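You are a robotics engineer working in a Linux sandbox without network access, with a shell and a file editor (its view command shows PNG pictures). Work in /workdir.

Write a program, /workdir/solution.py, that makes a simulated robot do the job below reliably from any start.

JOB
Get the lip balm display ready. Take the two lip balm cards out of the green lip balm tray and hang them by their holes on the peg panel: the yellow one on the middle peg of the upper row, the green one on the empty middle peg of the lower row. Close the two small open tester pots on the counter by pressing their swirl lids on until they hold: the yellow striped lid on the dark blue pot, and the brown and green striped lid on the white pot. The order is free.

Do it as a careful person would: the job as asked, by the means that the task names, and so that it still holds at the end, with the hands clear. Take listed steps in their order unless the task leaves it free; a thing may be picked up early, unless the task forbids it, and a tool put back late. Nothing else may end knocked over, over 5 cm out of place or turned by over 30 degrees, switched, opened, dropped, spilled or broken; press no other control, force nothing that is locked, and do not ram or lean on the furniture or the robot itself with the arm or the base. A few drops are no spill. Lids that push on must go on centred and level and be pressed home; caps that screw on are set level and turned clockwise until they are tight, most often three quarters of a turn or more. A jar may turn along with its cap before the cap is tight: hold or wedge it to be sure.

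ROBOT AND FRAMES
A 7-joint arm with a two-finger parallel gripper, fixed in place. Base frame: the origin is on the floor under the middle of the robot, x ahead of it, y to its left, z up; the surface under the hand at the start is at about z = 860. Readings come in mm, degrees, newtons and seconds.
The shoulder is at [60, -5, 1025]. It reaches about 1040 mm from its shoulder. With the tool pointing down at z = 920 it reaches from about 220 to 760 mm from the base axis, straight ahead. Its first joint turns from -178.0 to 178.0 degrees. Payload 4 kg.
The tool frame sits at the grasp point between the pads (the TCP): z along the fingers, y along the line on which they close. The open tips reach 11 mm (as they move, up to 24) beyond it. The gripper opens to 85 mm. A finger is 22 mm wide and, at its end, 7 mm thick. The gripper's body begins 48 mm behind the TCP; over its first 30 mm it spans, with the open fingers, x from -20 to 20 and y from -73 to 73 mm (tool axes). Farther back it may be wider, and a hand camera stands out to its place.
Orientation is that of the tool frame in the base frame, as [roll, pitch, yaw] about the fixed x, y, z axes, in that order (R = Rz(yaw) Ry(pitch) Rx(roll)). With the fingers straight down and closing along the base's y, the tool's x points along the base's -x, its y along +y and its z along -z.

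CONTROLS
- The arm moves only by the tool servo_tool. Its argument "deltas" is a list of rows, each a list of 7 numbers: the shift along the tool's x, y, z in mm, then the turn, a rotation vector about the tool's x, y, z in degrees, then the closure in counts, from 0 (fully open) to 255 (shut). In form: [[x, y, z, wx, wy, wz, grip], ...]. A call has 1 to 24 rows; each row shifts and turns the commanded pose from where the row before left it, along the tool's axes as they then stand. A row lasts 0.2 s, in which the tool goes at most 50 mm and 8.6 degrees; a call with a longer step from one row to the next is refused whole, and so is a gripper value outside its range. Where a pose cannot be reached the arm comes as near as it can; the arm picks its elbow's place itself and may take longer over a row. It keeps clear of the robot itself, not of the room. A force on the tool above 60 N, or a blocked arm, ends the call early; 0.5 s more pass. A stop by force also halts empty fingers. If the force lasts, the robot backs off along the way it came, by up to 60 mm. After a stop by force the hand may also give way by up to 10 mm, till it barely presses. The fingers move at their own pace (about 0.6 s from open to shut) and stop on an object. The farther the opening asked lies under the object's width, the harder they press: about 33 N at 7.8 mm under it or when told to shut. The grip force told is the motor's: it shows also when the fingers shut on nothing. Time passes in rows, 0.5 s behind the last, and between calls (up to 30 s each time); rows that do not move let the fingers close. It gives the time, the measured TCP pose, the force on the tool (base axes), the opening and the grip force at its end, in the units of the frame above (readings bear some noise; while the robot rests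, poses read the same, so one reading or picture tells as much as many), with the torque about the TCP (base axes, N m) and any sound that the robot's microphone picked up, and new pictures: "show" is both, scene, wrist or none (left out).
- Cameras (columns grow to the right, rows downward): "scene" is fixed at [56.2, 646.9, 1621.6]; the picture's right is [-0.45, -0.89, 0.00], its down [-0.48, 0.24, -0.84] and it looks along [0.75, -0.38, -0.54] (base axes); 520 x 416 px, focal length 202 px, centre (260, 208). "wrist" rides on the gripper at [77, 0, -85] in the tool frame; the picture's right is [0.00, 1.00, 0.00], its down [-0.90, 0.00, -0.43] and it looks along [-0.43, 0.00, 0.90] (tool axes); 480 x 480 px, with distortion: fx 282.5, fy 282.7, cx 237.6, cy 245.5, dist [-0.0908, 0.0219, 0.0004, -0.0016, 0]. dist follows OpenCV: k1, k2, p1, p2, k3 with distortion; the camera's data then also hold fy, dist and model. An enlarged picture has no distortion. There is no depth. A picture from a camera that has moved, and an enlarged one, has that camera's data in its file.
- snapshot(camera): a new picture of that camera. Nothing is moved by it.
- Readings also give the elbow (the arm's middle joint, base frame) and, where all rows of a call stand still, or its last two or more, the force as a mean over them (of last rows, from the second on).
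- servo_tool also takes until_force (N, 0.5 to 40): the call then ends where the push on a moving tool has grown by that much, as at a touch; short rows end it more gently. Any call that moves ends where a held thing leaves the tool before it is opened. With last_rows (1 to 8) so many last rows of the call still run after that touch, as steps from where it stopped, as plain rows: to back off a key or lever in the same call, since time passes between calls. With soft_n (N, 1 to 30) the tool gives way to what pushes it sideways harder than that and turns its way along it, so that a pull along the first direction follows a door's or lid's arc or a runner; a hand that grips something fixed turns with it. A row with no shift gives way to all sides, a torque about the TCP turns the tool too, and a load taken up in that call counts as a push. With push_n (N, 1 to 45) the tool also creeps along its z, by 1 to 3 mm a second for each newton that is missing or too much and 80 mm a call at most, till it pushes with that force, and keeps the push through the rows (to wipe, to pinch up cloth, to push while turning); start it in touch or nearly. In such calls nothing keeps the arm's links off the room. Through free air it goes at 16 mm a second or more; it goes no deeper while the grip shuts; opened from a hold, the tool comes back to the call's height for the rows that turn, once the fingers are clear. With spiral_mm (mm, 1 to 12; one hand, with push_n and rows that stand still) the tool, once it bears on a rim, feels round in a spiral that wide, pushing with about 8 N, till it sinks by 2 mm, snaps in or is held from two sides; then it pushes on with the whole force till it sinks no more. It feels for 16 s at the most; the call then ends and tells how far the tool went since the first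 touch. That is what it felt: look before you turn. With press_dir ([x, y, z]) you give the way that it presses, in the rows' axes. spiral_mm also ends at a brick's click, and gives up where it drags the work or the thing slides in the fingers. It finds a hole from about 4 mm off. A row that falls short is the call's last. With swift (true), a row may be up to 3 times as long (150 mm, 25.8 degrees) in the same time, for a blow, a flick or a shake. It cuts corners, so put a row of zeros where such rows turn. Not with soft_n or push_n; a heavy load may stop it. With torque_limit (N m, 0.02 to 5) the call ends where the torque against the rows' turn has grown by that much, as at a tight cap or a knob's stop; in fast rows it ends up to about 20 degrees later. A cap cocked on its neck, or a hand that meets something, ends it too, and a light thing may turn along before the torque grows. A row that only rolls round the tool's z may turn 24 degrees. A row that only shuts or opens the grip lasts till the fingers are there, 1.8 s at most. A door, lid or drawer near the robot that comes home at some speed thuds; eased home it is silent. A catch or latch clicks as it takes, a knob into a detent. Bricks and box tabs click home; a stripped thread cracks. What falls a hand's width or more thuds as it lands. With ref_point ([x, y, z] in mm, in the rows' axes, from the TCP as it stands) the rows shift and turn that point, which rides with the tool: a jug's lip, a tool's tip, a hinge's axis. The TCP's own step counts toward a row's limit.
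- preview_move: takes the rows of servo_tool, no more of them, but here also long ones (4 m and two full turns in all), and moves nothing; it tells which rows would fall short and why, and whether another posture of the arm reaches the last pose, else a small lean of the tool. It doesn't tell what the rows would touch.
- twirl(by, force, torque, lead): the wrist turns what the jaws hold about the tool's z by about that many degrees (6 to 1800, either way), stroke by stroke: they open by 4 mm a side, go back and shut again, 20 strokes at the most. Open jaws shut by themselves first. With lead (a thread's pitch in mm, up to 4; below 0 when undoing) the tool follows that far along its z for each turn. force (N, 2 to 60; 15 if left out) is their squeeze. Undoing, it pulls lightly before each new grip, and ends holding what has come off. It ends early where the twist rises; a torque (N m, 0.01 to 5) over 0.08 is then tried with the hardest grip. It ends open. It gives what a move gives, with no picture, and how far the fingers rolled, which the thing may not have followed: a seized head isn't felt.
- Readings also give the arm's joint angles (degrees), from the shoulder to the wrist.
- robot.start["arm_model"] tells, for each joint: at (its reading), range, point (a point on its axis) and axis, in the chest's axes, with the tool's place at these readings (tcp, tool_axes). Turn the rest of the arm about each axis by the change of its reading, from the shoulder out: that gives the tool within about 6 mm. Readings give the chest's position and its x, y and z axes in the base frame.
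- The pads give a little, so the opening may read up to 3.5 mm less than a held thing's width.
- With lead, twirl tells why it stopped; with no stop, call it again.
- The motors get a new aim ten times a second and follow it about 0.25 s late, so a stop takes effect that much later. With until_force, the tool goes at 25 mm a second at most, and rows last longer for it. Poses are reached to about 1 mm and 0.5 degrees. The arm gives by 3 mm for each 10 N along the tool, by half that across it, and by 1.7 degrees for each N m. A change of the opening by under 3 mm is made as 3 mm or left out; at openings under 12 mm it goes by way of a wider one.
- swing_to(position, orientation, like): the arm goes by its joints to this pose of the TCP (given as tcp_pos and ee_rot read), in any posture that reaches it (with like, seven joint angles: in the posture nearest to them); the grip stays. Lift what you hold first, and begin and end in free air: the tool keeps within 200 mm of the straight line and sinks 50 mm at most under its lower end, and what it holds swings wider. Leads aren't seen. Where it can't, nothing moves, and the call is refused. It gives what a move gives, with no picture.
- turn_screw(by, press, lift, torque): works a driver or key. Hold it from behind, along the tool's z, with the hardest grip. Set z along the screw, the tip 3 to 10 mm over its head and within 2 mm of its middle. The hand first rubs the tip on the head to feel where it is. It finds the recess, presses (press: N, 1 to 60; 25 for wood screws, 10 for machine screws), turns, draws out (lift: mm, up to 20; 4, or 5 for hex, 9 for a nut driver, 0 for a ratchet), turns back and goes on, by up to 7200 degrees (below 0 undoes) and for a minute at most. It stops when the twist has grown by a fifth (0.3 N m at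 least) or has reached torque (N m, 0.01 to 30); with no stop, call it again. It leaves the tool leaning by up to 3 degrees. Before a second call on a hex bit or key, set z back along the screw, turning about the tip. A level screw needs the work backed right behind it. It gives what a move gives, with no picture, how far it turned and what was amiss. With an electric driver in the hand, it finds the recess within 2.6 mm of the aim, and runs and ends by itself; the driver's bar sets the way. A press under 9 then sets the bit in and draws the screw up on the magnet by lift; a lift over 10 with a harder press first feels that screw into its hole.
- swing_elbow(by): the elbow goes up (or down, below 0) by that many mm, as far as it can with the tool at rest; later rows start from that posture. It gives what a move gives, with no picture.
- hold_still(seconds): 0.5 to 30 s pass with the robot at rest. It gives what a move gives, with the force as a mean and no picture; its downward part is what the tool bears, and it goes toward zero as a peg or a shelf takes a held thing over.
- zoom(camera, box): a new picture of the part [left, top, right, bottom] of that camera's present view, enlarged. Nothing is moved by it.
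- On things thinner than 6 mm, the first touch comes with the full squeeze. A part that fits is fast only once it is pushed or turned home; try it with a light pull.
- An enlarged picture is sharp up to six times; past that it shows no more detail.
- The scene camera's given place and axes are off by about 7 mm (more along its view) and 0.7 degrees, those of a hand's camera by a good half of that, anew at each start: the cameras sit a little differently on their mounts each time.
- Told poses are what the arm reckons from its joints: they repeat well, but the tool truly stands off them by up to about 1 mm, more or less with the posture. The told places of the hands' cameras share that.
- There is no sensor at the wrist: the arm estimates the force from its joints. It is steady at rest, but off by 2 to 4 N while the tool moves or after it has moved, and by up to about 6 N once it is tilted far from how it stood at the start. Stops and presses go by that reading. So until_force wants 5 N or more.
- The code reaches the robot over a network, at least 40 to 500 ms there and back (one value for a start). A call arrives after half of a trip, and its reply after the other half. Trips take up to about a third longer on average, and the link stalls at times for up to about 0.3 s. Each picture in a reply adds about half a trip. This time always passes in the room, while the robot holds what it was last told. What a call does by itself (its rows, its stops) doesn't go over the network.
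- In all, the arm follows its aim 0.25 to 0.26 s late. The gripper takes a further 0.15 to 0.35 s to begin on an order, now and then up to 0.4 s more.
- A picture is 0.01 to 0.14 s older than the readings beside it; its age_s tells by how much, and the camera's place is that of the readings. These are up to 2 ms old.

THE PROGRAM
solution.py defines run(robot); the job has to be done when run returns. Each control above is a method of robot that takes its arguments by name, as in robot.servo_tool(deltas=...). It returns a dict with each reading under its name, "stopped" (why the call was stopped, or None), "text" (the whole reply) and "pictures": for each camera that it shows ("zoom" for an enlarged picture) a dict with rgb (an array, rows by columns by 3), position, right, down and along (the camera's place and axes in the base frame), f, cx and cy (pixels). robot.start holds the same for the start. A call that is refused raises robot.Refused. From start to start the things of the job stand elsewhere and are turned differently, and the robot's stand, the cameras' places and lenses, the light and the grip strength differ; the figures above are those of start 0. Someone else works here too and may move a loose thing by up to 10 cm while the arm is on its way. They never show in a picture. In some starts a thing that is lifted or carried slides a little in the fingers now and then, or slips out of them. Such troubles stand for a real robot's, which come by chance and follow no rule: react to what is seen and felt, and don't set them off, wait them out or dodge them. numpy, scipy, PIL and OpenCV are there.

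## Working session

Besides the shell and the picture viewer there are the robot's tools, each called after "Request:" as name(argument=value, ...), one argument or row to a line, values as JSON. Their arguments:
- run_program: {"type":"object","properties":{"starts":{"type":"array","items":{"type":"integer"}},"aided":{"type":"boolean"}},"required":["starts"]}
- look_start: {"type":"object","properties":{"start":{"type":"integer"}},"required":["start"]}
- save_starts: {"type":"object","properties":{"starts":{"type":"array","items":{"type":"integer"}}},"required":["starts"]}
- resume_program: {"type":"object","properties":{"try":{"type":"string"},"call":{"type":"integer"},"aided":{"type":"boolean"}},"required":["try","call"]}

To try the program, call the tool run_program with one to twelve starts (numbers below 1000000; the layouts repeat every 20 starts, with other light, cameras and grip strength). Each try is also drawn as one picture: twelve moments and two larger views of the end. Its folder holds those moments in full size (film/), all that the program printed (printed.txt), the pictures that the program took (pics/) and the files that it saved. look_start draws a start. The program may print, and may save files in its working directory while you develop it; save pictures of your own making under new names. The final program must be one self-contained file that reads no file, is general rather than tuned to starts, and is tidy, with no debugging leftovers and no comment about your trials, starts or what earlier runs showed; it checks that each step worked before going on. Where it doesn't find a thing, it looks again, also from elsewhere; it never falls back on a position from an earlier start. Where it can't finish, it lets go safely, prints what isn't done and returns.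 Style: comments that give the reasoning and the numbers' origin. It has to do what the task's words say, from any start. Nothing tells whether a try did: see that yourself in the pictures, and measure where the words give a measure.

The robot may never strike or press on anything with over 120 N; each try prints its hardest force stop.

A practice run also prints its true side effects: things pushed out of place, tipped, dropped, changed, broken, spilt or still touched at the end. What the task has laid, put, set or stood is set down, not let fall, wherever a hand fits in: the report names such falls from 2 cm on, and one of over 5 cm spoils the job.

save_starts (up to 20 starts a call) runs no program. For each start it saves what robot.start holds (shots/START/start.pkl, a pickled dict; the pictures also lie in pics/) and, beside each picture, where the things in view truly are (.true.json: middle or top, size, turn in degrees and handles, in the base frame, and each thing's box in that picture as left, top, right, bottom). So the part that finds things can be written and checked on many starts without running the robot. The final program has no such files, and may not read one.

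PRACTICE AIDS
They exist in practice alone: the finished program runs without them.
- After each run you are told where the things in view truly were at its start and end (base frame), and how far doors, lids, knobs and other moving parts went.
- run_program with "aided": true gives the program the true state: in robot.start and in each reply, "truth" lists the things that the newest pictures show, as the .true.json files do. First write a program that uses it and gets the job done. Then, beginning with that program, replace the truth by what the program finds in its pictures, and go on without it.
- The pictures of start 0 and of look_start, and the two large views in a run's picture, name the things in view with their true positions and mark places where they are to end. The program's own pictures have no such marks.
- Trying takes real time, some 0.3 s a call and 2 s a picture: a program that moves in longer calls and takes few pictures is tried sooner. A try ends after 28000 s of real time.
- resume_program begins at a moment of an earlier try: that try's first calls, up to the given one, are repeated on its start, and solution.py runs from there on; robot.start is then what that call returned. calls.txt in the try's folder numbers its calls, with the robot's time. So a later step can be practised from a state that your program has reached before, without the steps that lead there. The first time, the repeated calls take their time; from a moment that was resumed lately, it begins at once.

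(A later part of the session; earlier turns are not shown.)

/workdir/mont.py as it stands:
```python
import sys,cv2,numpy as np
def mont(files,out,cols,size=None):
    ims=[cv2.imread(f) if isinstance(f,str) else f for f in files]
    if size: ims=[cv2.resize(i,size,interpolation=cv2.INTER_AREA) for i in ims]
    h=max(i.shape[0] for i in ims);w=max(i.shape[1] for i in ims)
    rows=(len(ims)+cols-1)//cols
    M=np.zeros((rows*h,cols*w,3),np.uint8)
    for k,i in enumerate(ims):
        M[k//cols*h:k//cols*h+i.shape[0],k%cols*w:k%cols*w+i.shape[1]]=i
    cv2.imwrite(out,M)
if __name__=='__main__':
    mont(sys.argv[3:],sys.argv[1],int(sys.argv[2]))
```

```bash
cd /workdir && cat src/c_round.py src/d_card.py src/h_close.py src/i_run.py
```

```text
# ---------------------------------------------------------------- lids and pots

Round = namedtuple("Round", "name is_lid")
YELLOW_LID = Round("yellow lid", True)
GREEN_LID = Round("brown and green lid", True)
BLUE_POT = Round("dark blue pot", False)
WHITE_POT = Round("white pot", False)


def spot_round_things(view):
    """For each lid and pot, the places in a wide picture that look like it, with scores."""
    spacing = 2.0
    points, rgb, shown = plan(view, COUNTER + 10, spacing)
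    rgb = cv2.GaussianBlur(rgb, (0, 0), 0.6)

    def ring(radius):
        shifts = arc(np.zeros(3), radius / spacing, spacing=45)[:, 0, :2]
        return np.array([cv2.warpAffine(rgb, np.array([[1, 0, x], [0, 1, y]]), rgb.shape[:2])
                         for x, y in shifts])

    # They stand on bare counter, whose shade and tinge vary a little; colours count relative to it.
    ground = np.maximum(np.median(ring(29), 0), 0.55)
    shade = brightness(ground)[..., None]
    ground = np.clip(ground, 0.95 * shade, 1.05 * shade)
    core, band, wall, rim, shadow, around = (ring(radius) / ground for radius in (6, 9.5, 13, 15.5, 19, 29))
    body = (core + band + wall) / 3
    light = np.minimum(brightness(core), brightness(around))
    spoilt = 2 * tint(around) + np.maximum(0.8 - brightness(around), 0)
    spoilt += 0.1 * spoilt.mean(0)
    scores = {
        YELLOW_LID: 0.22 - np.abs(yellowness(body) - 0.22) - spoilt,
        GREEN_LID: np.maximum(greenness(body), 0) + 0.2 * (1 - brightness(body)) - spoilt
        - 0.3 * np.abs(brightness(core) - brightness(band)),
        BLUE_POT: light - np.minimum(brightness(wall), brightness(rim)) - tint(core) - spoilt,
        WHITE_POT: np.minimum(light, brightness(wall) + 0.05) - brightness(shadow) - 0.2 * (tint(body) + spoilt),
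    }
    spots = {}
    for kind, by_direction in scores.items():
        # Two of the eight directions may be spoilt by a neighbour or by the counter's edge.
        score = np.where(shown, np.sort(by_direction, 0)[2:5].mean(0), -1)
        spots[kind] = [(float(score[index]), points[index] - 10 * UP) for index in peaks(score, 0.02, 15)[:8]]
    return spots


# Their frames stand on the counter, x towards the camera, which sees the near half of
# each ring. A lid is widest 2.3 mm over its rim. A pot's rings are its foot, its
# shoulder, its neck and the balm in it.
LID_EDGES = arc([0, 0, 2.3], 16.1, -100, 100, 5)
POT_WALL = np.concatenate([arc([0, 0, 0.3], 15.9, -80, 80, 5), arc([0, 0, 8.0], 15.9, -100, 100, 5)])
POT_EDGES = np.concatenate([POT_WALL, arc([0, 0, 12.1], 12.5), arc([0, 0, 12.3], 11.0)])


def fit_round(view, edges, place, reach):
    """Where a lid or pot stands within reach of a place, and its share of matched edges."""
    pose = upright(place, heading(view.camera.p - place))
    for far, spacing in ((reach, 0.8), (1.2, 0.3)):
        offsets = grid(span(far, spacing), span(far, spacing), [0])
        pose = slide_outline([view], edges, pose, offsets, 0.15, 0.6 * spacing)
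    pose, support = fit_outline([view], edges, pose, [2, 2, 0, 0, 0, 0], (1.0, 0.6), 0.04)
    return pose.p, support


def identify_round(view, place):
    """Which lid or pot stands there, by its stripes and the colours of flank and middle."""
    pose = upright(place, heading(view.camera.p - place))
    flank = view.colours(pose.at(arc([0, 0, 7], 14.5, -80, 80)[:, 0])).mean(0)
    middle = view.colours(pose.at(grid(span(5, 0.5), span(5, 0.5), [14])))
    # The colours of a pot's balm scatter by 0.05 at most, those of a swirl by 0.3 or more.
    if length(middle.std(0)) < 0.14:
        # The blue pot is a quarter as bright as its balm, the white one three quarters.
        shade = brightness(flank) / (brightness(middle).mean() + 1e-3)
        is_pot = brightness(middle).mean() > 0.65 and yellowness(flank) < 0.1
        return (WHITE_POT if shade > 0.5 else BLUE_POT) if is_pot else None
    cone = view.colours(pose.at([arc([0, 0, 27 - 1.5 * radius], radius)[:, 0] for radius in range(4, 14)]))
    # From ring to ring a swirl changes by about 0.3, a stain, coin or key by under 0.1.
    if np.median(np.linalg.norm(np.diff(cone, axis=0), axis=-1).mean(0)) < 0.15:
        return None
    return YELLOW_LID if yellowness(flank) > 0.1 else GREEN_LID if greenness(middle).mean() > 0.04 else None


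def find_swirl(view, place):
    """The middle of a lid that covers part of the pot at this place, or None.

    Yellow, brown and green hold at most 0.65 times as much blue as red or green,
    the balm 0.85 times, and both pots more.
    """
    points, rgb, _ = plan(view, COUNTER + 16, 1.0, place, 36)
    distance = np.linalg.norm((points - place)[..., :2], axis=-1)
    swirl = (rgb[..., 2] < 0.75 * rgb[..., :2].max(-1)) & (distance < 36)
    return points[swirl].mean(0) - 16 * UP if swirl[distance < 14].mean() > 0.1 else None


# ---------------------------------------------------------------- cards and pegs

# A card's frame: origin in the middle of its printed face, x towards the slot, z out
# of the face. The card measures 125 by 90 mm, its slot 8.3 by 27.4 mm.
SLOT = np.array([48.6, 0.0, 0.0])
SLOT_EDGES = mirrored(line([52.75, 1, 0], [52.75, 9, 0], 2), line([44.45, 1, 0], [44.45, 9, 0], 2),
                      arc([48.6, 9.55, 0], 4.15, 0, 180, 30))
CARD_EDGES = np.concatenate([SLOT_EDGES, mirrored(line([-5, 45, 0], [58, 45, 0], 3),
                                                  line([62.5, 1.5, 0], [62.5, 41, 0], 3))])
# The fingers hide the foot of a held card.
WHOLE_CARD = np.concatenate([CARD_EDGES, mirrored(line([-58, 45, 0], [-9, 45, 0], 4),
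                                                  line([-62.5, 2, 0], [-62.5, 41, 0], 4))])


def front_pattern(hue):
    """The card's colour along its rim, but not outside, in the slot or on the foot band."""
    inside = mirrored(line([-40, 41, 0], [58, 41, 0], 7), line([58, 3, 0], [58, 35, 0], 6),
                      line([48, 19, 0], [48, 33, 0], 6), line([0, 33, 0], [24, 33, 0], 8))
    outside = mirrored(line([-40, 49, 0], [62, 49, 0], 7), line([66.5, 3, 0], [66.5, 42, 0], 6),
                       line([48.6, 1, 0], [48.6, 10, 0], 1.5), line([-55, 20, 0], [-55, 41, 0], 7))
    return Pattern(hue, 0.15, inside[:, 0], outside[:, 0], UP)


# Both cards have a white back with a title, four lines of text and a bar code.
CARD_BACK = Pattern(
    ink, 0.08,
    mirrored(line([34.5, 3, 0], [34.5, 31, 0], 7), *(line([x, 3, 0], [x, 24, 0], 7) for x in (8, 13, 18)),
             *(line([x, 2, 0], [x, 18, 0], 4) for x in (-20, -26, -33)))[:, 0],
    mirrored(*(line([x, 3, 0], [x, 33, 0], 6) for x in (26.5, -4, -12, -48, -56)),
             line([-56, 41, 0], [56, 41, 0], 10), line([-38, 28, 0], [-16, 28, 0], 5))[:, 0], -UP)

Card = namedtuple("Card", "name front drop")
YELLOW_CARD = Card("yellow card", front_pattern(lemonness), 0.0)
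GREEN_CARD = Card("green card", front_pattern(greenness), 180.0)


def fit_card(views, pose, edges=WHOLE_CARD):
    return fit_outline(views, edges, pose, [3, 3, 5, 6, 6, 3], (4, 2, 1))


def search_card(side, views, place):
    """The pose of a card that shows this side near a place, and how well it matches (to 1)."""
    views = [view for view in views if view.shows(place)]
    if not views:
        return None, 0.0
    found = []
    for yaw in range(0, 360, 60):
        guess = Pose(place, turn("z", yaw) @ turn("x", angle_between(side.facing, UP)))
        pose, score = side.match(views, guess, [20, 20, 20, 30, 30, 20], 16, 300)
        pose, support = fit_card(views, pose)
        found.append((pose, (score + support) / 2))
    return max(found, key=lambda fit: fit[1])


# The panel's frame: origin at the tip of the upper middle peg, x into the panel.
# The green header, 700 by 100 mm, stands 136 mm behind that tip and 75 mm over it.
TIP_HEIGHT = 1367.4
HEADER = Pattern(
    greenness, 0.15,
    mirrored(line([136, 10, 84], [136, 330, 84], 40), line([136, 10, 166], [136, 330, 166], 40),
             line([136, 338, 85], [136, 338, 165], 10))[:, 0],
    mirrored(line([136, 10, 62], [136, 330, 62], 40), line([136, 10, 190], [136, 330, 190], 40),
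             line([136, 365, 85], [136, 365, 165], 10))[:, 0])
HEADER_EDGES = mirrored(line([136, 10, 75], [136, 340, 75], 20), line([136, 10, 175], [136, 340, 175], 20),
                        line([136, 350, 80], [136, 350, 170], 5))

# A peg is a 4 mm rod whose last 13 mm are bent up by 35 degrees. The frame of its tip
# has z out of the end face and x upwards, just like a card that is ready to go on.
BEND = 35.0
TIP = Pose(np.zeros(3), turn("y", BEND - 90))
TIP_EDGES = np.concatenate([arc(np.zeros(3), 1.92, spacing=15),
                            line([1.9, 0, -3], [1.9, 0, -8], 2), line([-1.9, 0, -3], [-1.9, 0, -11], 2),
                            mirrored(line(*TIP.inverse().at([[15, 1.9, -7.4], [51, 1.9, -7.4]]), 4))])


def find_panel(view):
    """The panel's pose, from its header, and the share of the header that matches."""
    blobs, _ = ndimage.label(greenness(view.rgb) > 0.12)
    largest = 1 + np.argmax(np.bincount(blobs.ravel(), minlength=2)[1:])
    if np.sum(blobs == largest) < 1000:
        return None, 0.0
    ray = view.rays([ndimage.center_of_mass(blobs == largest)[::-1]])[0]
    middle = view.camera.p + ray * (TIP_HEIGHT + 125 - view.camera.p[2]) / min(ray[2], -0.1)
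    pose = upright([*middle[:2], TIP_HEIGHT], heading(view.tool.R[:, 2])) * upright([-136, 0, 0])
    pose, score = HEADER.match([view], pose, [50, 100, 0, 0, 0, 20], rounds=30)
    return fit_outline([view], HEADER_EDGES, pose, [20, 20, 0, 0, 0, 3], (25, 12, 6, 3), 0.15)[0], score


def find_tip(views, guess):
    """The place of a peg's tip, from enlarged pictures, and its share of matched edges.

    The guess is the panel's frame at the tip. The camera's aim is off by up to a degree,
    which turns the rod by up to three, so the search also tries turns. Each picture is
    then fitted by itself, and the lines of sight are crossed.
    """
    def refine(rough):
        nearby = grid(span(1.5, 0.25), span(1.5, 0.25), [0]) @ rough.R.T
        weight, moment, supports = np.zeros((3, 3)), np.zeros(3), []
        for view in views:
            pose = slide_outline([view], TIP_EDGES, rough, nearby, 0.08, 0.25)
            pose, support = fit_outline([view], TIP_EDGES, pose, [1, 1, 0, 0, 0, 1], (0.7, 0.6), 0.04)
            sight = (pose.p - view.camera.p) / length(pose.p - view.camera.p)
            sideways = np.eye(3) - np.outer(sight, sight)
            weight, moment = weight + sideways, moment + sideways @ pose.p
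            supports.append(support)
        return np.linalg.solve(weight, moment), float(np.mean(supports))

    steps = span(15, 1.5), span(24, 0.75), span(6, 1)
    offsets = (grid(*steps) @ guess.R.T).reshape(*map(len, steps), 3)
    tips = [guess * upright([0, 0, 0], yaw) * TIP for yaw in span(4, 1)]
    scores = np.array([edge_scores(views, TIP_EDGES, tip, offsets.reshape(-1, 3), 0.08, 0.7) for tip in tips])
    scores = scores.reshape(len(tips), *offsets.shape[:3]) / (scores.max() + 1e-9)
    fits = [(refine(tips[index[0]].shifted(offsets[index[1:]])), scores[index]) for index in peaks(scores, -1, 3)[:8]]
    return max(fits, key=lambda fit: fit[0][1] + fit[1])[0]


# ---------------------------------------------------------------- closing the pots

class PotCloser:
    """Takes a lid by its rim, sets it on its pot and presses it home from above."""

    # The closure for an opening of 52 mm; lids and pots are 32 mm wide.
    OPEN = 100
    # Heights of the lid's rim over the counter: carried, on the pot's neck, and home.
    CARRIED, ON_NECK, HOME = 18.0, 13.0, 9.4

    def __init__(self, station):
        self.station, self.arm, self.places = station, station.arm, station.places
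        self.snapped = {}

    def close(self, lid, pot):
        arm, places = self.arm, self.places
        if not self.locate_on_pot(lid, pot):
            self.locate(lid)
        try:
            if pot in places and length(places[lid] - places[pot]) < 31:
                grasp = self.hover_over_pot(lid, pot)
            else:
                grasp = self.put_on(lid, pot)
                self.snapped[lid] = self.press(pot, grasp)
            if not self.holds(lid, grasp):
                self.snapped[lid] = False
                self.put_aside(lid, self.station.free_places(places[pot], 60, (lid,))[0])
                raise Failed("the lid did not hold")
            self.set_down(lid, grasp.shifted(-2 * UP))
        except Slipped:
            places[lid] = self.under_tips(arm.pose)
            raise

    # -- finding

    def locate(self, kind):
        """Look closely at the likeliest places, and survey anew if it is at none of them."""
        station = self.station
        for again in range(3):
            if again:
                station.survey()
            last_seen = [self.places.pop(kind)] if kind in self.places else []
            for centre in apart(last_seen + station.spots(kind, station.views), 40)[:3]:
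                for place in station.spots(kind, [station.look_at(centre, (40, 0, 240))])[:2]:
                    view = self.arm.zoom(place, 70)
                    place, support = fit_round(view, LID_EDGES if kind.is_lid else POT_EDGES, place, 12)
                    print(" round", kind.name, place, round(support, 2), getattr(identify_round(view, place), "name", None))
                    if support > 0.6 and identify_round(view, place) is kind:
                        self.places[kind] = place
                        return
        raise Hopeless(f"the {kind.name} was not found")

    def locate_on_pot(self, lid, pot):
        """After a slip near its pot a lid may sit or lean on it. True if it does."""
        places = self.places
        if lid not in places or pot not in places or length(places[lid] - places[pot]) > 55:
            return False
        middle = find_swirl(self.station.look_at(places[pot], (40, 0, 240)), places[pot])
        print(" on pot", middle, places[pot])
        if middle is not None:
            # A lid that has gone over the neck shows up to 4 mm off, a leaning one 8 mm or more.
            places[lid] = middle if length(middle - places[pot]) > 6 else places[pot]
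        return middle is not None

    # -- handling

    @staticmethod
    def rim_grasp(place, yaw, lean):
        """Closed on a lid the finger tips are 23.5 mm beyond the TCP; they end 2.7 mm over its rim."""
        return Pose(place + 2.7 * UP, hand_axes(yaw, -lean)).backed(23.5)

    @staticmethod
    def under_tips(pose):
        return np.r_[pose.at([0, 0, 23.5])[:2], COUNTER]

    def choose_grasps(self, kinds, but=(), slant=(0, 0, 0)):
        """Poses of the hand at lids or pots, turned to where the fingers have room.

        Near the base the hand has to lean back. It leans alike at all, so the lid stays level.
        A lid that slants off its pot is taken across that direction.
        """
        for lean in (0, 6, 12, 18):
            grasps = []
            for kind in kinds:
                place, options = self.places[kind], []
                for aside in range(-120, 121, 15):
                    pose = self.rim_grasp(place, bearing(place) + aside, lean)
                    room = min(self.station.clearance(pose.shifted(up * UP), 52, (kind, *but)) for up in (0, 100))
                    worth = min(room, 15) - abs(aside) / 60 - abs(pose.R[:, 1] @ slant)
                    options += [(worth, pose)] if room > -3 else []
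                grasps += [max(options, key=lambda option: option[0])[1]] if options else []
            if len(grasps) == len(kinds):
                return grasps
        raise Failed("the hand has no room at the lid or the pot")

    def hover_over_pot(self, lid, pot):
        """Go over a lid that lies on its pot; returns the pose for taking it."""
        slant = self.places[lid] - self.places[pot]
        grasp = self.choose_grasps([lid], (lid, pot), slant)[0]
        # Half off the pot, its edge is down on the counter, and the fingers pass beside the pot.
        grasp = grasp.shifted(0.15 * slant if length(slant) > 15 else self.HOME * UP)
        self.arm.let_go(self.OPEN)
        self.arm.travel(grasp.shifted(40 * UP))
        return grasp

    def put_on(self, lid, pot):
        """Leave the lid over the pot's neck; returns the pose for holding it there."""
        self.locate(pot)
        at_lid, at_pot = self.choose_grasps([lid, pot])
        held = self.pick(lid, at_lid)
        self.carry(at_pot.shifted(self.CARRIED * UP), (lid, pot))
        try:
            self.enter(pot, held)
        except Failed:
            if self.arm.holding:
                self.put_aside(lid, self.places[lid])
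            raise
        self.places[lid] = self.places[pot]
        self.arm.let_go(self.OPEN)
        return self.arm.pose.shifted((self.HOME - self.rim_height(held)) * UP)

    def pick(self, lid, grasp):
        """Take the lid; returns its pose in the tool's frame."""
        arm, place = self.arm, self.places[lid]
        arm.let_go(self.OPEN)
        arm.travel(grasp.shifted(45 * UP))
        # Someone may move the lid meanwhile, so it is looked at before each step.
        for step in ("down", "shut"):
            seen, support = fit_round(arm.zoom(place + 10 * UP, 50), LID_EDGES, place, 4)
            print(" lid", seen, round(support, 2))
            if support < 0.55 or step == "down" and not arm.move(grasp.shifted(seen - place), pace=10, touch=8):
                raise Failed("the lid was not where it had been seen")
        arm.take()
        seen, support = fit_round(arm.zoom(seen + 10 * UP, 50), LID_EDGES, seen, 5)
        print(" gripped", seen, round(support, 2))
        held = arm.pose.inverse() * upright(seen, heading(arm.pose.R[:, 0]))
        arm.move(arm.aim.shifted(self.CARRIED * UP), pace=10)
        return held

    def carry(self, goal, but):
        """Go no higher than the things on the way call for."""
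        ends = [self.arm.aim, goal]
        way = arc_between(*ends, spacing=15)
        # The lid stands out 5 mm from the fingers.
        needed = min(9.0, *(self.station.clearance(pose, 32, but) - 0.5 for pose in ends))
        for rise in (0, 15, 30, 60, 110):
            if all(self.station.clearance(pose.shifted(rise * UP), 32, but) > needed for pose in way):
                break
        print(" carry", rise)
        self.arm.travel(goal, goal.p[2] + rise)

    def rim_height(self, held):
        return self.arm.pose.at(held.p)[2] - COUNTER

    def enter(self, pot, held):
        """Set the lid over the pot's neck, which takes it only within 0.7 mm of the middle.

        Camera and arm are together about that far off, so light taps feel for the place.
        The height of a tap tells whether the lid went in; a miss rules out its spot.
        """
        arm = self.arm
        errors = grid(span(2.4, 0.2), span(2.4, 0.2), [0])
        odds = np.exp(-0.5 * (errors ** 2).sum(1) / 0.7 ** 2)
        for _ in range(20):
            expected = arm.pose.at(held.p)
            view = arm.zoom(expected, 50)
            rim, rim_support = fit_round(view, LID_EDGES, expected, 3)
            place, support = fit_round(view, POT_WALL, self.places[pot], 2)
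            if support < 0.7:
                place, support = fit_round(view, POT_WALL, self.places[pot], 8)
            print(" enter", rim - expected, round(rim_support, 2), place, round(support, 2))
            if support < 0.55:
                raise Failed("the pot was not where it had been seen")
            if rim_support < 0.4 or length(rim - expected) > 1.3:
                raise Failed("the lid slid in the fingers")
            self.places[pot] = place
            centred = arm.pose.p + place + (self.ON_NECK + 2.5) * UP - rim
            goal = centred + errors[np.argmax(odds)]
            # The joints stick by up to 0.6 mm, so it is the measured pose that is steered.
            for _ in range(3):
                over = arm.aim.shifted(goal - arm.pose.p)
                arm.move(over.shifted(3 * UP), over, pace=6)
                if length((goal - arm.pose.p)[:2]) < 0.5:
                    break
            tried = (arm.pose.p - centred) * [1, 1, 0]
            arm.move(arm.aim.shifted((self.HOME - 4 - self.rim_height(held)) * UP), pace=1.5, touch=5)
            print(" tap", round(self.rim_height(held), 1), errors[np.argmax(odds)], tried)
            if self.rim_height(held) < self.ON_NECK - 1.2:
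                return
            odds *= 1 - 0.85 * np.exp(-(np.linalg.norm(errors - tried, axis=1) / 0.7) ** 4)
        raise Failed("the lid did not go over the pot's neck")

    def press(self, pot, grasp):
        """Press on the lid's tip, 27 mm over its rim, with the shut fingers; True if it snaps.

        Pushed by its flanks, it would slide in the grip. Each step adds about 7 N; lids take
        45 N at most, and one that gives way by more than its seat allows has tipped.
        """
        arm, snapped = self.arm, False
        arm.move(grasp.shifted(34 * UP), pace=15)
        seat = self.places[pot] + (self.HOME + 1) * UP
        rim, support = fit_round(arm.zoom(seat + 10 * UP, 50), LID_EDGES, seat, 4)
        print(" seated", rim - seat, round(support, 2))
        if support < 0.45 or length(rim - seat) > 3:
            raise Failed("the lid did not stay on the pot")
        arm.grip(255)
        arm.move(grasp.shifted(18 * UP), pace=3, touch=5)
        touched = arm.pose.p[2]
        for _ in range(10):
            snapped = "snap" in arm.heard
            if snapped or arm.reply["ft_force"][2] > 46 or arm.pose.p[2] < touched - 5:
                break
            arm.move(arm.aim.shifted(-3.5 * UP), pace=2)
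        arm.move(grasp.shifted(34 * UP), pace=15)
        arm.grip(self.OPEN)
        return snapped

    def holds(self, lid, grasp):
        """A light pull: a lid that holds takes its pot along."""
        arm = self.arm
        if not arm.move(grasp, pace=10, touch=8):
            raise Failed("something was in the fingers' way")
        arm.take()
        before, place = arm.pose, self.under_tips(arm.pose)
        arm.move(arm.aim.shifted(12 * UP), pace=6)
        view = arm.zoom(place + 15 * UP, 50)
        left, lifted = (fit_round(view, POT_WALL, at, 2.5)[1] for at in (place, place + arm.pose.p - before.p))
        print(" holds", left, lifted, self.snapped.get(lid))
        # Under its lid the white pot may be hard to make out; left behind, it is plain to see.
        return lifted > max(left, 0.75) or self.snapped.get(lid) and left < 0.7

    def put_aside(self, lid, place):
        """Take a held lid off the pot and set it down."""
        arm = self.arm
        arm.move(arm.aim.shifted(6 * UP))
        self.places[lid] = place
        goal = self.choose_grasps([lid])[0]
        self.carry(goal.shifted((self.CARRIED + 6) * UP), (lid,))
        self.set_down(lid, goal.shifted(-2 * UP))

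    def set_down(self, lid, lowest):
        arm = self.arm
        arm.move(lowest, pace=2.5, touch=5)
        self.places[lid] = self.under_tips(arm.pose)
        arm.let_go(self.OPEN)
        arm.move(arm.aim.shifted(60 * UP), pace=20)


# ---------------------------------------------------------------- the job

def attempt(station, step, things, tries=6):
    """Do one step, starting it afresh after each mishap. Returns why it failed, or None."""
    arm, mishap = station.arm, None
    for _ in range(tries):
        try:
            if isinstance(mishap, Slipped) and isinstance(things[0], Card):
                station.survey()
            return step(*things)
        except (Failed, arm.robot.Refused) as failure:
            mishap = failure
            print(f"{things[0].name}: {mishap}")
            arm.withdraw()
            if isinstance(mishap, Hopeless):
                break
    return mishap


def run(robot):
    arm = Arm(robot)
    try:
        station = Station(arm)
    except Failed as failure:
        print(f"Nothing is done: {failure}.")
        return
    hanger, closer = CardHanger(station), PotCloser(station)
    # The upper card goes first, so that nothing is carried over the lower one.
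    steps = [("hang the yellow card", hanger.hang, (YELLOW_CARD,)),
             ("hang the green card", hanger.hang, (GREEN_CARD,)),
             ("close the dark blue pot", closer.close, (YELLOW_LID, BLUE_POT)),
             ("close the white pot", closer.close, (GREEN_LID, WHITE_POT))]
    for name, step, things in steps:
        failure = attempt(station, step, things)
        print(f"Not done: {name} ({failure})." if failure else f"Done: {name}.")
    with suppress(Failed):
        arm.travel(around_base(0, 400, 1200, 22))
```

```bash
cd /workdir && cat dev_tail.py x7.py dl.sh show.py off.py; ls runs | tail -30
```

```text
# ======== development harness (not part of the final program)
import sys, pickle, traceback, time
np.set_printoptions(precision=1, suppress=True, linewidth=200)
class Spy:
    def __init__(s, robot):
        s.r = robot; s.start = robot.start; s.Refused = robot.Refused; s.n = 0; s.arm = robot.start; s.T = {}; s.see(robot.start); s.hook = None
    def see(s, r):
        for t in r.get('truth', []):
            c = t.get('centre', t.get('top'))
            if t['name'].endswith('lip balm') and c[2] > 1000: continue
            s.T[t['name']] = t
    def __getattr__(s, name):
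        def call(**k):
            if s.hook: k = s.hook(name, k) or k
            try: r = getattr(s.r, name)(**k)
            except s.Refused as e: print(' REFUSED', name, str(e)[:260]); raise
            s.n += 1; s.see(r)
            who = [f.name for f in traceback.extract_stack()[:-1] if f.name not in ('move', 'look', 'zoom', 'snapshot', 'grip', 'let_go', 'travel', 'swing', '<listcomp>', '<genexpr>')][-1]
            if 'tcp_pos' in r:
                s.arm = r
                print(f"  {s.n} {who} {name[:5]} t{r['time_s']} p{r['tcp_pos']} r{r['ee_rot']} F{r['ft_force']} w{r['grip_width']} g{r['gripper_force']} q{np.round(r['joint angles']).astype(int).tolist()}", (r['stopped'] or '')[:70], 'HEARD ' + r['heard'] if r.get('heard') else '', 'SHORT' if 'short' in r['text'] else '')
            if r.get('pictures'):
                d = dict(r); d['arm'] = {k: s.arm[k] for k in ('tcp_pos', 'ee_rot', 'grip_width', 'joint angles')}
                pickle.dump(d, open('%03d_%s.pkl' % (s.n, who), 'wb')); print(f'  {s.n} {who} {name}')
            return r
        return call
_run = run
def run(robot):
    global SPY
    out = open('log.txt', 'w', buffering=1); sys.stdout = out; SPY = Spy(robot)
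    if 'inject' in globals(): inject(SPY)
    try: _run(SPY)
    except Exception: traceback.print_exc(file=out)
    finally: sys.stdout = sys.__stdout__; out.close()
    print(''.join([l for l in open('log.txt') if not l.startswith(' ')][-4:])[-200:], 'calls', SPY.n, 't', SPY.arm['time_s'])
# drop loop for cards
DROPS=3
def _run(robot):
    arm=Arm(robot); station=Station(arm); hanger=CardHanger(station)
    rng=np.random.default_rng(int(abs(robot.start['pictures']['wrist']['rgb'].sum()))%100000); left=[0]; name=['']
    move=Arm.move; plan_=[None]
    def hook(n,k):
        st=[f.name for f in traceback.extract_stack()]
        if n=='servo_tool' and left[0]>0 and arm.holding and 'travel' in st and st[st.index('travel')-1]=='hang':
            rows=k['deltas']; i=len(rows) if rng.random()<.45 else int(rng.integers(1,len(rows))); left[0]-=1
            rows=rows[:i]+[[*r[:6],80] for r in rows[i:i+2]]
            rows=rows[:22]+[[0,0,0,0,0,0,80]]*(2 if i>=len(rows) else 0)
            print('DROP at row',i,'of',len(k['deltas'])); plan_[0]=True
            return dict(k,deltas=rows)
    robot.hook=hook
    sv=Station.survey
    def survey(self):
        SPY.T.pop(name[0],None); r=sv(self); t=SPY.T.get(name[0])
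        print('LIES',t and (self.counter.inverse().at(t['centre']).round(),'yaw',round(t['yaw']+90-heading(self.counter.R[:,0])),'tilt',t['tilt']), 'bin',self.counter.inverse().at(self.boxes['bin'].p)[:2].round()); return r
    Station.survey=survey
    for card,nm in ((YELLOW_CARD,'lemon lip balm'),(GREEN_CARD,'mint lip balm')):
        left[0]=DROPS; name[0]=nm
        for _ in range(DROPS+1):
            n=left[0]; f=attempt(station,hanger.hang,(card,),tries=3)
            if not f or n==left[0]: break
            station.survey()
        print('RESULT',card.name,f,'drops',DROPS-left[0])
        if f: break
for d in runs/$1_*; do echo "== $d"; grep -v '^ \|slipped out\|^DROP' $d/log.txt | sed 's/array//; s/ card//; s/bin .*//; s/[]\.,()[]//g; s/.yaw.//; s/.tilt.//; s/  */ /g; s/LIES//' | uniq | cut -c1-90 | tr '\n' '|'; echo; done
import sys
exec(open('t_common.py').read())
# usage: show.py cols size run:regex[:slice] ...
ims=[]
for a in sys.argv[3:]:
    run,pat,*sl=a.split(':',2)
    fs=pick(run,pat)
    if sl: fs=[fs[i] for i in eval(sl[0])] if sl[0][0]=='[' else eval('fs[%s]'%sl[0]); fs=[fs] if isinstance(fs,str) else fs
    for f in fs:
        im=load(f)[1]['rgb'][...,::-1].copy(); cv2.putText(im,run[9:]+' '+os.path.basename(f)[:-4],(4,470),0,.7,(0,0,255),2); ims.append(im)
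mont(ims,'v/a.png',int(sys.argv[1]),(int(sys.argv[2]),)*2)
exec(open('t_common.py').read())
import io,contextlib
def quiet(f,*a):
    with contextlib.redirect_stdout(io.StringIO()): return f(*a)
def station_of(run):
    s=Station.__new__(Station); s.arm=None
    s.views=[V(run,f)[1] for f in pick(run,'__init__')]; ov=V(run,pick(run,'find_panel')[1])[1]
    s.panel=find_panel(ov)[0]; s.counter=s.panel.shifted((COUNTER-TIP_HEIGHT)*UP); s.boxes=quiet(s.find_boxes,s.views+[ov])
    s.places={k:p for k in (YELLOW_LID,GREEN_LID,BLUE_POT,WHITE_POT) for p in s.spots(k,s.views)[:1]}
    return s
061_start3
062_start16
062_start212
062_start215
062_start3
063_start218
063_start219
063_start220
063_start221
063_start222
063_start223
063_start224
063_start225
063_start226
063_start227
063_start228
063_start229
064_start220
064_start221
064_start222
064_start223
064_start225
064_start229
065_start221
065_start222
065_start223
065_start226
065_start228
065_start229
066_start218
```

```bash
cd /workdir && bash dl.sh 065; cat t_common.py; grep -n "pinch\|turn_over\|approach\|rest" runs/065_start228/log.txt | cut -c1-220 | head -60
```

```text
== runs/065_start221
 -426 147 19 -2 179 | -436 186 19 -3 179 |yellow: it still lies face down| -436 186 19 -3 179 | -478 -273 17 190 0 | -129 -103 20 -43 0 |RESULT yellow None drops 3| -105 100 16 186 167 |green: the arm did not get through out of reach| -517 -187 16 238 168 |green: it was not where it had been seen| -513 -385 17 -65 0 | -20 142 16 213 167 | -163 156 16 92 167 |green: the arm did not get through stopped in row 4: the held thing left the tool; the com| -179 156 16 101 167 | -139 167 17 26 0 | -138 165 17 25 0 |RESULT green None drops 3|
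== runs/065_start222
 -57 173 16 -4 167 |yellow: it was not where it had been seen| -508 -90 17 170 0 | -151 -50 49 0 116 |yellow: it was not found|RESULT yellow it was not found drops 2|
== runs/065_start223
 -172 99 58 19 42 | -116 3 39 -20 129 |yellow: the arm did not get through out of reach| -461 -167 16 29 167 |yellow: the arm did not get through out of reach| -497 -2 16 -50 167 |yellow: it still lies face down|RESULT yellow it still lies face down drops 2|
== runs/065_start226
 -352 153 20 0 0 | -174 79 17 -1 0 | -115 35 17 -1 0 | -114 35 17 -2 0 | -116 33 17 -3 0 |
== runs/065_start228
 -93 -89 19 181 167 |yellow: the arm did not get through out of reach| -413 -134 17 67 0 | -79 -11 20 9 0 | -83 -42 19 93 167 |yellow: the arm did not get through out of reach|yellow: something was in the fingers' way| -151 -28 19 189 167 |yellow: something was in the fingers' way|RESULT yellow something was in the fingers' way drops 3|
== runs/065_start229
 -135 65 17 -4 0 | -90 205 16 -49 167 |yellow: it was not where it had been seen| -548 -325 17 173 0 | -319 -324 59 254 7 |yellow: the arm did not get through out of reach| -319 -324 59 254 7 |yellow: the arm did not get through out of reach| -319 -324 59 254 7 |yellow: it was not found|RESULT yellow it was not found drops 3|
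import glob,pickle,os,re
for f in sorted(glob.glob('src/[a-i]_*.py')): exec(compile(open(f).read(),f,'exec'))
np.set_printoptions(precision=2,suppress=True,linewidth=200)
from mont import mont
def pick(run,pat):
    return [f for f in sorted(glob.glob(f'runs/{run}/*.pkl'),key=lambda f:int(re.match(r'\d*',os.path.basename(f))[0] or 0)) if re.search(pat,os.path.basename(f))]
def load(f):
    r=pickle.load(open(f,'rb')); return r,list(r['pictures'].values())[-1]
RUNS=[os.path.basename(r) for r in sorted(glob.glob('runs/020_*'))]+['015_start%d'%i for i in (1,2,8,18)]
def mount_of(run):
    ms=[]
    for f in pick(run,'cardgrip|lidgrip|cardpre|lidpre|cardhover|lidhover|fingers' if run<'021' else '.'):
        r,c=load(f); ms.append(tool_pose(r['arm']).inverse()*Pose(np.array(c['position']),np.column_stack([c['right'],c['down'],c['along']])))
    return Pose(np.median([m.p for m in ms],0),Rotation.from_matrix([m.R for m in ms]).mean().as_matrix())
def truth(r,name,low=True):
    return [t for t in r['truth'] if t['name']==name and (t.get('centre',t.get('top'))[2]<1000 or not low)]
def draw(v,*pts,gain=200,size=None):
    im=np.clip(v.rgb*gain,0,255).astype(np.uint8)[:,:,::-1].copy(); k=1
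    if size: k=size/im.shape[0]; im=cv2.resize(im,None,fx=k,fy=k,interpolation=cv2.INTER_CUBIC if k>1 else cv2.INTER_AREA)
    for P,col in zip(pts,((0,0,255),(255,0,0),(0,255,255),(255,0,255))):
        P=np.array(P); P=P[:,0] if P.ndim==3 else P
        for u,w in (v.pixels(P)+.5)*k-.5: cv2.circle(im,(int(round(u*4)),int(round(w*4))),5,col,-1,cv2.LINE_AA,2)
    return im
_c={}
def cal(run):
    if run not in _c:
        m=mount_of(run); pics=[load(f)[1] for f in pick(run,'survey|_run')[:3]]
        w=find_white(pics) if 'find_white' in globals() else 200.
        _c[run]=(m,find_mount_error(pics,m),w)
    return _c[run]
def V(run,f):
    r,c=load(f); return r,View(c,*cal(run),r['arm']['grip_width'])
_mount_old=mount_of
def mount_of(run):
    if not pick(run,'__init__'): return _mount_old(run)
    r,c=load(pick(run,'__init__')[0]); return tool_pose(r['arm']).inverse()*Pose(np.array(c['position']),np.column_stack([c['right'],c['down'],c['along']]))
def cal(run):
    if run not in _c:
        m=mount_of(run); pics=[load(f)[1] for f in pick(run,'survey|_run|__init__')[:3]]
        _c[run]=(m,find_mount_error(pics,m),find_white(pics))
    return _c[run]
25:  18 approach servo t51.7 p[626.0, -61.7, 1009.7] r[-179.2, -27.9, -6.8] F[-1.5, 0.7, -0.1] w85.2 g0.1 q[-12, 20, -7, 96, 4, 36, -3]   
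30:  21 approach servo t56.4 p[624.8, -34.1, 942.4] r[179.2, -0.2, -44.1] F[-2.0, -0.9, 1.0] w61.2 g0.1 q[-2, 40, 2, 68, 0, 72, -40]   
46:  33 approach servo t74.4 p[601.6, -342.2, 1092.8] r[165.5, -25.7, -23.7] F[-1.9, 0.2, 0.8] w84.8 g0.0 q[-21, 27, 9, 70, 10, 57, -3]   
48:  35 approach servo t77.1 p[748.8, -168.0, 1093.0] r[165.2, -25.6, -5.3] F[-0.5, -0.8, 1.0] w84.8 g0.1 q[-6, 38, 4, 51, 12, 65, -2]   
50:  37 approach servo t80.4 p[446.1, 77.2, 1093.4] r[165.6, -25.0, 20.9] F[-0.7, 0.0, 1.4] w84.8 g0.1 q[15, -6, -7, 110, 18, 52, -13]   
52:  39 approach servo t83.3 p[261.0, -165.4, 1094.3] r[166.1, -24.1, -28.5] F[-1.1, 1.0, 1.5] w84.8 g0.1 q[-7, -25, 6, 122, 25, 66, -26]   
59:  41 approach servo t91.9 p[570.6, -398.0, 1009.4] r[171.4, -25.2, -32.8] F[-0.9, -0.7, 1.3] w84.8 g0.0 q[-22, 31, 20, 78, -5, 46, 5]   
63: pinch [-0.2 -0.4 -0.9] 84.2515853127817 -90
64:  43 pinch servo t95.7 p[570.3, -397.8, 1009.7] r[171.4, -25.3, -32.8] F[-0.9, -0.7, 1.5] w84.8 g0.1 q[-22, 31, 20, 78, -5, 46, 5]   
65:  44 approach servo t97.8 p[584.2, -390.1, 937.9] r[155.1, 0.0, -22.7] F[-1.8, 0.8, 1.6] w85.2 g0.0 q[-16, 52, 23, 52, 7, 75, 6]   
66:  45 pinch servo t100.3 p[576.7, -408.1, 897.3] r[155.2, 0.0, -22.7] F[-1.3, 0.0, 1.0] w84.8 g0.1 q[-18, 54, 23, 56, 6, 69, 6]   
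67:  46 pinch servo t102.4 p[576.0, -414.3, 941.9] r[153.1, -2.0, -23.4] F[-4.2, -0.9, 8.8] w7.2 g29.8 q[-17, 51, 24, 54, 8, 71, 6] stopped in row 7: the held thing left the tool; the commanded pose is   
68:  47 pinch servo t104.5 p[577.8, -409.1, 1059.4] r[156.4, 1.6, -22.6] F[-2.9, 0.3, 0.2] w0.8 g22.5 q[-23, 54, 22, 24, 6, 100, 15]   
69:  48 rest servo t107.5 p[364.4, -245.1, 1219.9] r[-178.9, -20.1, -38.3] F[-1.0, 0.1, 0.0] w0.8 g21.6 q[-18, -4, 21, 82, 0, 82, 0]   
70:  49 rest swing t109.2 p[361.7, -238.3, 1220.0] r[-179.8, -22.1, -38.5] F[-0.9, 0.7, 0.0] w0.8 g22.1 q[-35, -6, 4, 84, 0, 79, 0]   
71:  50 approach servo t112.6 p[314.6, -244.1, 1188.9] r[-169.3, 13.5, 12.4] F[-1.7, 0.5, 0.6] w0.8 g22.2 q[-29, 18, 19, 61, 0, 118, 59]   SHORT
77:  53 approach servo t124.0 p[571.5, -397.5, 1011.2] r[171.5, -25.6, -32.7] F[-1.6, -0.6, 0.7] w52.0 g0.0 q[-18, 32, 27, 79, -11, 46, 9]   
80:  56 approach servo t129.1 p[525.4, -336.9, 1001.0] r[152.6, -28.3, -17.7] F[-2.2, -0.2, 0.9] w52.0 g0.1 q[0, 23, 32, 103, 24, 28, -16]   
85:  60 approach servo t137.7 p[541.1, -425.2, 1095.5] r[-165.0, -26.0, -50.1] F[-1.6, 1.8, 1.3] w84.8 g0.1 q[-56, 28, -13, 69, -8, 57, 2]   
87:  62 approach servo t140.3 p[717.3, -266.0, 1095.3] r[-165.3, -26.0, -30.6] F[-0.9, 0.0, -0.2] w84.8 g0.1 q[-34, 38, -15, 51, -3, 64, -2]   
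89:  64 approach servo t143.7 p[453.5, -22.0, 1094.3] r[-165.6, -25.2, -13.1] F[-1.1, 0.7, 1.0] w84.8 g0.0 q[-40, -6, -22, 110, -23, 54, 18]   
91:  66 approach servo t147.7 p[189.3, -227.8, 1093.7] r[-165.6, -24.1, -71.7] F[-1.0, 0.8, 0.6] w84.8 g0.0 q[-86, -25, -2, 122, -22, 64, 23]   
99:  68 approach servo t151.5 p[296.7, -219.8, 1009.9] r[179.7, -27.9, -42.5] F[-2.6, 0.8, 0.5] w84.8 g0.1 q[-79, -15, -27, 131, -19, 36, 22]   
105:  72 approach servo t157.9 p[295.0, -248.0, 936.9] r[180.0, 0.5, 23.1] F[-0.9, 0.3, 1.1] w60.8 g0.0 q[-69, 15, -27, 114, 9, 54, 60]   
121:  84 approach servo t175.6 p[570.9, -383.7, 1089.3] r[179.8, -28.0, -36.6] F[-0.5, 0.4, 0.4] w85.2 g0.0 q[-49, 27, -20, 71, 14, 55, -9]   
123:  86 approach servo t178.3 p[732.4, -218.1, 1089.3] r[-180.0, -27.8, -18.0] F[-1.1, -0.1, 0.7] w85.2 g0.0 q[-28, 38, -22, 54, 18, 63, -9]   
125:  88 approach servo t181.6 p[449.4, 27.0, 1089.0] r[179.8, -28.3, 4.0] F[-1.3, 0.4, 0.6] w85.2 g0.0 q[-33, -9, -31, 112, -10, 48, 10]   
128:  91 approach servo t186.1 p[224.8, -196.1, 1089.4] r[-179.9, -28.1, -50.0] F[-0.6, 0.5, 0.1] w85.2 g0.0 q[-27, -30, 10, 125, 13, 58, -18]   
135:  93 approach servo t190.4 p[620.0, -366.0, 1009.2] r[-180.0, -27.4, -33.4] F[-1.4, 0.5, 1.0] w85.2 g0.0 q[-23, 33, 18, 76, -15, 46, 10]   
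141:  96 rest servo t195.7 p[381.9, -210.5, 1219.7] r[179.9, -22.3, -33.3] F[-1.9, 0.9, 0.5] w82.0 g0.2 q[-13, -6, 17, 84, 3, 79, -3]   
142:  97 rest swing t197.4 p[382.3, -210.9, 1220.2] r[179.9, -22.1, -33.3] F[-1.2, 0.2, 0.3] w82.0 g0.2 q[-32, -5, 1, 84, 0, 80, 0]   
143:  98 approach swing t203.6 p[346.8, -201.3, 1139.9] r[179.4, -19.0, 55.2] F[-1.0, 0.6, 0.7] w82.0 g0.1 q[-49, 6, 3, 86, -19, 93, 107]   
144:  99 approach servo t207.1 p[613.9, -388.3, 936.5] r[179.3, -19.0, 55.2] F[-0.8, 0.8, -1.1] w82.0 g0.1 q[-43, 60, 2, 30, -20, 92, 99]   
155:  110 approach servo t225.6 p[627.1, -44.4, 907.9] r[179.8, -19.0, 46.0] F[-0.9, 0.5, 0.4] w52.8 g6.7 q[-14, 36, -1, 87, -20, 50, 71]   
159:  114 approach servo t233.9 p[615.0, -48.0, 1011.0] r[-179.8, -28.3, -5.0] F[-1.7, 1.0, -0.2] w82.0 g0.0 q[7, 18, 17, 99, -11, 36, 10]   
162:  116 approach servo t235.9 p[617.8, -48.2, 1010.0] r[179.7, -27.8, -4.8] F[-1.9, 0.4, -0.1] w82.0 g0.0 q[8, 19, 17, 98, -10, 36, 9]   
166:  119 approach servo t240.4 p[628.6, -32.7, 941.3] r[178.1, -0.3, -44.0] F[-1.0, 1.3, 1.7] w60.8 g0.0 q[11, 42, 27, 67, -17, 75, -30]   
183:  132 approach servo t260.3 p[601.7, -342.6, 1092.9] r[165.5, -25.7, -23.9] F[-2.3, 0.8, 1.2] w84.8 g0.0 q[-8, 28, 30, 70, -4, 57, 6]   
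186:  135 approach servo t265.0 p[747.8, -169.8, 1093.5] r[165.5, -25.8, -5.4] F[-0.9, -0.1, 0.0] w84.8 g0.1 q[-3, 38, 13, 52, 4, 64, 1]   
188:  137 approach servo t269.1 p[446.8, 76.7, 1093.5] r[165.9, -24.9, 20.9] F[-2.3, 0.6, 0.5] w84.8 g0.2 q[24, -6, 2, 110, 19, 53, -13]   
190:  139 approach servo t272.1 p[261.2, -165.6, 1093.7] r[165.9, -23.9, -28.4] F[-1.1, 0.6, -0.4] w84.8 g0.0 q[2, -26, 10, 122, 28, 68, -31]   
198:  141 approach servo t280.5 p[606.7, -397.1, 1012.0] r[-178.0, -20.9, -37.0] F[-1.0, 0.0, 0.2] w84.8 g0.0 q[-23, 39, 30, 64, -26, 61, 15]   
203: pinch [ 0.1 -0.1 -1. ] 74.83423639576101 90
204:  143 pinch servo t285.1 p[606.5, -396.8, 1012.3] r[-178.0, -21.0, -37.0] F[-1.4, 0.5, 0.0] w74.8 g0.1 q[-22, 39, 30, 64, -25, 61, 15]   
206:  145 rest servo t289.6 p[371.2, -226.0, 1220.6] r[180.0, -21.8, -35.9] F[-2.2, 1.1, 0.4] w74.8 g0.0 q[-13, -6, 20, 84, 3, 80, -3]   
207:  146 rest swing t291.4 p[371.6, -226.3, 1220.4] r[180.0, -21.8, -35.9] F[-0.9, 1.5, 0.4] w74.8 g0.1 q[-31, -5, 4, 84, 1, 80, 0]   
208:  147 approach swing t297.0 p[335.3, -216.1, 1140.0] r[-175.2, 0.0, -130.9] F[-1.4, 0.2, 0.9] w74.8 g0.1 q[-34, 1, 4, 88, 0, 86, -93]   
209:  148 approach servo t300.2 p[588.6, -416.1, 945.3] r[-175.3, 0.0, -130.9] F[-1.9, 0.3, 0.1] w74.8 g0.0 q[-38, 52, 2, 42, -1, 80, -92]   
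210:  149 pinch servo t302.6 p[591.9, -417.6, 900.9] r[-175.2, 0.0, -130.8] F[-0.7, -0.4, 0.0] w74.8 g0.0 q[-37, 54, 2, 47, -2, 74, -92]   
211:  150 pinch servo t305.9 p[592.4, -418.6, 972.8] r[-174.6, 0.0, -130.8] F[-0.5, 0.6, 2.1] w1.2 g22.8 q[-37, 52, 3, 38, -2, 85, -92]   
212:  151 pinch servo t307.8 p[591.5, -418.8, 1061.4] r[-174.8, 0.1, -130.9] F[-1.5, -0.1, -0.8] w0.8 g22.3 q[-38, 61, 4, 3, -3, 111, -92]   SHORT
218:  154 rest servo t316.1 p[590.0, -416.9, 1068.3] r[-174.6, 0.0, -130.9] F[-1.3, 0.7, 0.3] w52.0 g0.0 q[-38, 61, 4, 1, -3, 113, -93]   SHORT
219:  155 rest swing t321.6 p[362.9, -237.0, 1220.5] r[179.8, -22.1, -38.1] F[-1.2, 0.6, 0.1] w52.0 g0.0 q[-39, -5, -1, 84, 0, 80, 0]   
220:  156 approach servo t324.2 p[262.5, -146.6, 1139.6] r[-177.8, -21.1, -37.2] F[-0.8, 0.9, 0.7] w52.0 g0.1 q[-27, -25, 6, 111, 2, 73, -4]   
221:  157 approach servo t328.0 p[606.6, -396.5, 1012.5] r[-177.8, -21.1, -37.2] F[-1.9, 0.2, -0.1] w52.0 g0.1 q[-31, 37, 12, 64, -12, 59, 7]   
226:  159 approach servo t333.8 p[558.5, -338.9, 999.6] r[165.2, -28.2, -24.6] F[-2.1, 0.9, 0.5] w52.0 g0.0 q[-12, 25, 22, 94, 6, 34, -2]   
229: pinch [ 0.8  0.4 -0.4] 40 -90
230:  161 pinch servo t340.5 p[558.5, -338.9, 1000.0] r[165.1, -28.3, -24.6] F[-1.8, 1.5, 0.4] w40.0 g0.2 q[-12, 25, 22, 94, 6, 34, -2]   
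231:  162 rest servo t343.4 p[378.0, -215.7, 1220.4] r[-179.9, -22.0, -34.2] F[-1.3, 0.6, 0.4] w40.0 g0.0 q[-11, -6, 20, 84, 3, 80, -3]   
232:  163 rest swing t345.2 p[378.3, -217.3, 1220.0] r[-179.9, -22.0, -34.2] F[-1.4, 1.3, 0.4] w40.0 g0.1 q[-29, -5, 5, 84, 0, 80, 0]   
```

```bash
cd /workdir && grep -n -B12 -A6 "not where" runs/065_start222/log.txt | cut -c1-230 | head -60; ls runs/065_start222 | head -100 | tr '\n' ' '
```

```text
79- spot [278.4 -91.1 858.8] [-0.7  0.7  0. ] [0. 0. 1.] 0.96
80-  60 approach servo t140.3 p[253.7, -80.6, 1010.0] r[179.8, -27.8, -22.1] F[-0.3, -1.7, 5.9] w84.8 g0.1 q[-15, -34, 3, 141, 6, 46, -7]   
81-  61 look_at snapshot
82- spot [278.4 -91.2 859.1] [-0.7  0.7  0. ] [ 0. -0.  1.] 0.98
83- room 20.702842120265444
84-  62 pick servo t142.4 p[253.8, -80.7, 1010.0] r[179.8, -27.7, -22.2] F[-0.3, -1.4, 5.9] w60.8 g0.1 q[-15, -34, 3, 141, 6, 46, -7]   
85-  63 rest servo t144.9 p[416.0, -147.9, 1220.3] r[180.0, -21.8, -22.6] F[-1.0, -0.7, 1.5] w60.8 g0.2 q[-12, -5, 9, 84, 1, 80, -1]   
86-  64 rest swing t146.2 p[415.5, -147.6, 1220.4] r[-179.9, -22.0, -22.6] F[-1.8, -1.0, 2.0] w60.8 g0.1 q[-20, -5, 3, 84, 0, 80, 0]   
87-  65 approach swing t155.0 p[332.3, -126.9, 1140.2] r[179.7, -0.4, 131.8] F[1.2, 2.9, 0.6] w60.8 g0.1 q[-13, -2, 12, 91, 0, 91, 157]   
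88-  66 approach servo t157.3 p[294.1, -110.3, 937.3] r[179.8, -0.5, 131.7] F[1.9, 0.3, 1.4] w60.8 g0.1 q[-13, 2, 13, 127, -1, 51, 159]   
89-  67 measure snapshot
90- card [278.9 -91.1 858.8] [-0.7  0.8  0. ] [0. 0. 1.] [0.04, 0.04, 0.02, 0.03, 0.02, 0.01, 0.02]
91:yellow card: it was not where it had been seen
92-  68 withdraw servo t159.1 p[294.1, -110.3, 937.8] r[179.7, -0.4, 131.7] F[1.9, 1.0, 1.7] w70.7 g0.0 q[-13, 2, 13, 127, -1, 51, 159]   
93-  69 withdraw servo t160.4 p[294.3, -110.1, 997.7] r[179.7, -0.3, 131.7] F[0.5, 1.3, 0.0] w70.7 g0.0 q[-13, -4, 13, 119, 0, 64, 157]   
94-  70 withdraw swing t161.3 p[294.4, -110.1, 997.6] r[179.8, -0.4, 131.7] F[1.0, 1.4, -0.2] w70.7 g0.0 q[-13, -3, 12, 119, 0, 64, 157]   
95- spot [ 604.6 -460.6  863.7] [-0.7  0.7  0. ] [0.3 0.3 0.9] 0.46
96- spot [ 762.7 -292.9  891.9] [-0.7  0.8 -0. ] [ 0.2  0.1 -1. ] 0.76
97- spot [ 778.5 -512.3  897.1] [ 0.8  0.5 -0.3] [-0.6  0.4 -0.7] 0.45
003___init__.pkl 005___init__.pkl 007___init__.pkl 009_find_panel.pkl 011_find_panel.pkl 013_find_peg.pkl 015_find_peg.pkl 017_find_peg.pkl 019_look_at.pkl 022_measure.pkl 024_measure.pkl 034_look_at.pkl 036_look_at.pkl 038_look_at.pkl 040_look_at.pkl 042_look_at.pkl 059_look_at.pkl 061_look_at.pkl 067_measure.pkl 075_look_at.pkl 077_look_at.pkl 080_look_at.pkl 082_look_at.pkl 084_look_at.pkl 086_look_at.pkl 089_look_at.pkl 095_measure.pkl 097_measure.pkl 108_look_at.pkl 111_look_at.pkl 113_look_at.pkl 115_look_at.pkl 118_look_at.pkl 121_look_at.pkl 123_look_at.pkl 125_look_at.pkl 127_look_at.pkl 129_look_at.pkl 132_look_at.pkl 135_look_at.pkl 142_look_at.pkl 144_look_at.pkl 146_look_at.pkl 148_look_at.pkl 150_look_at.pkl 152_look_at.pkl calls.txt film film.png log.txt pics printed.txt solution.py 
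```

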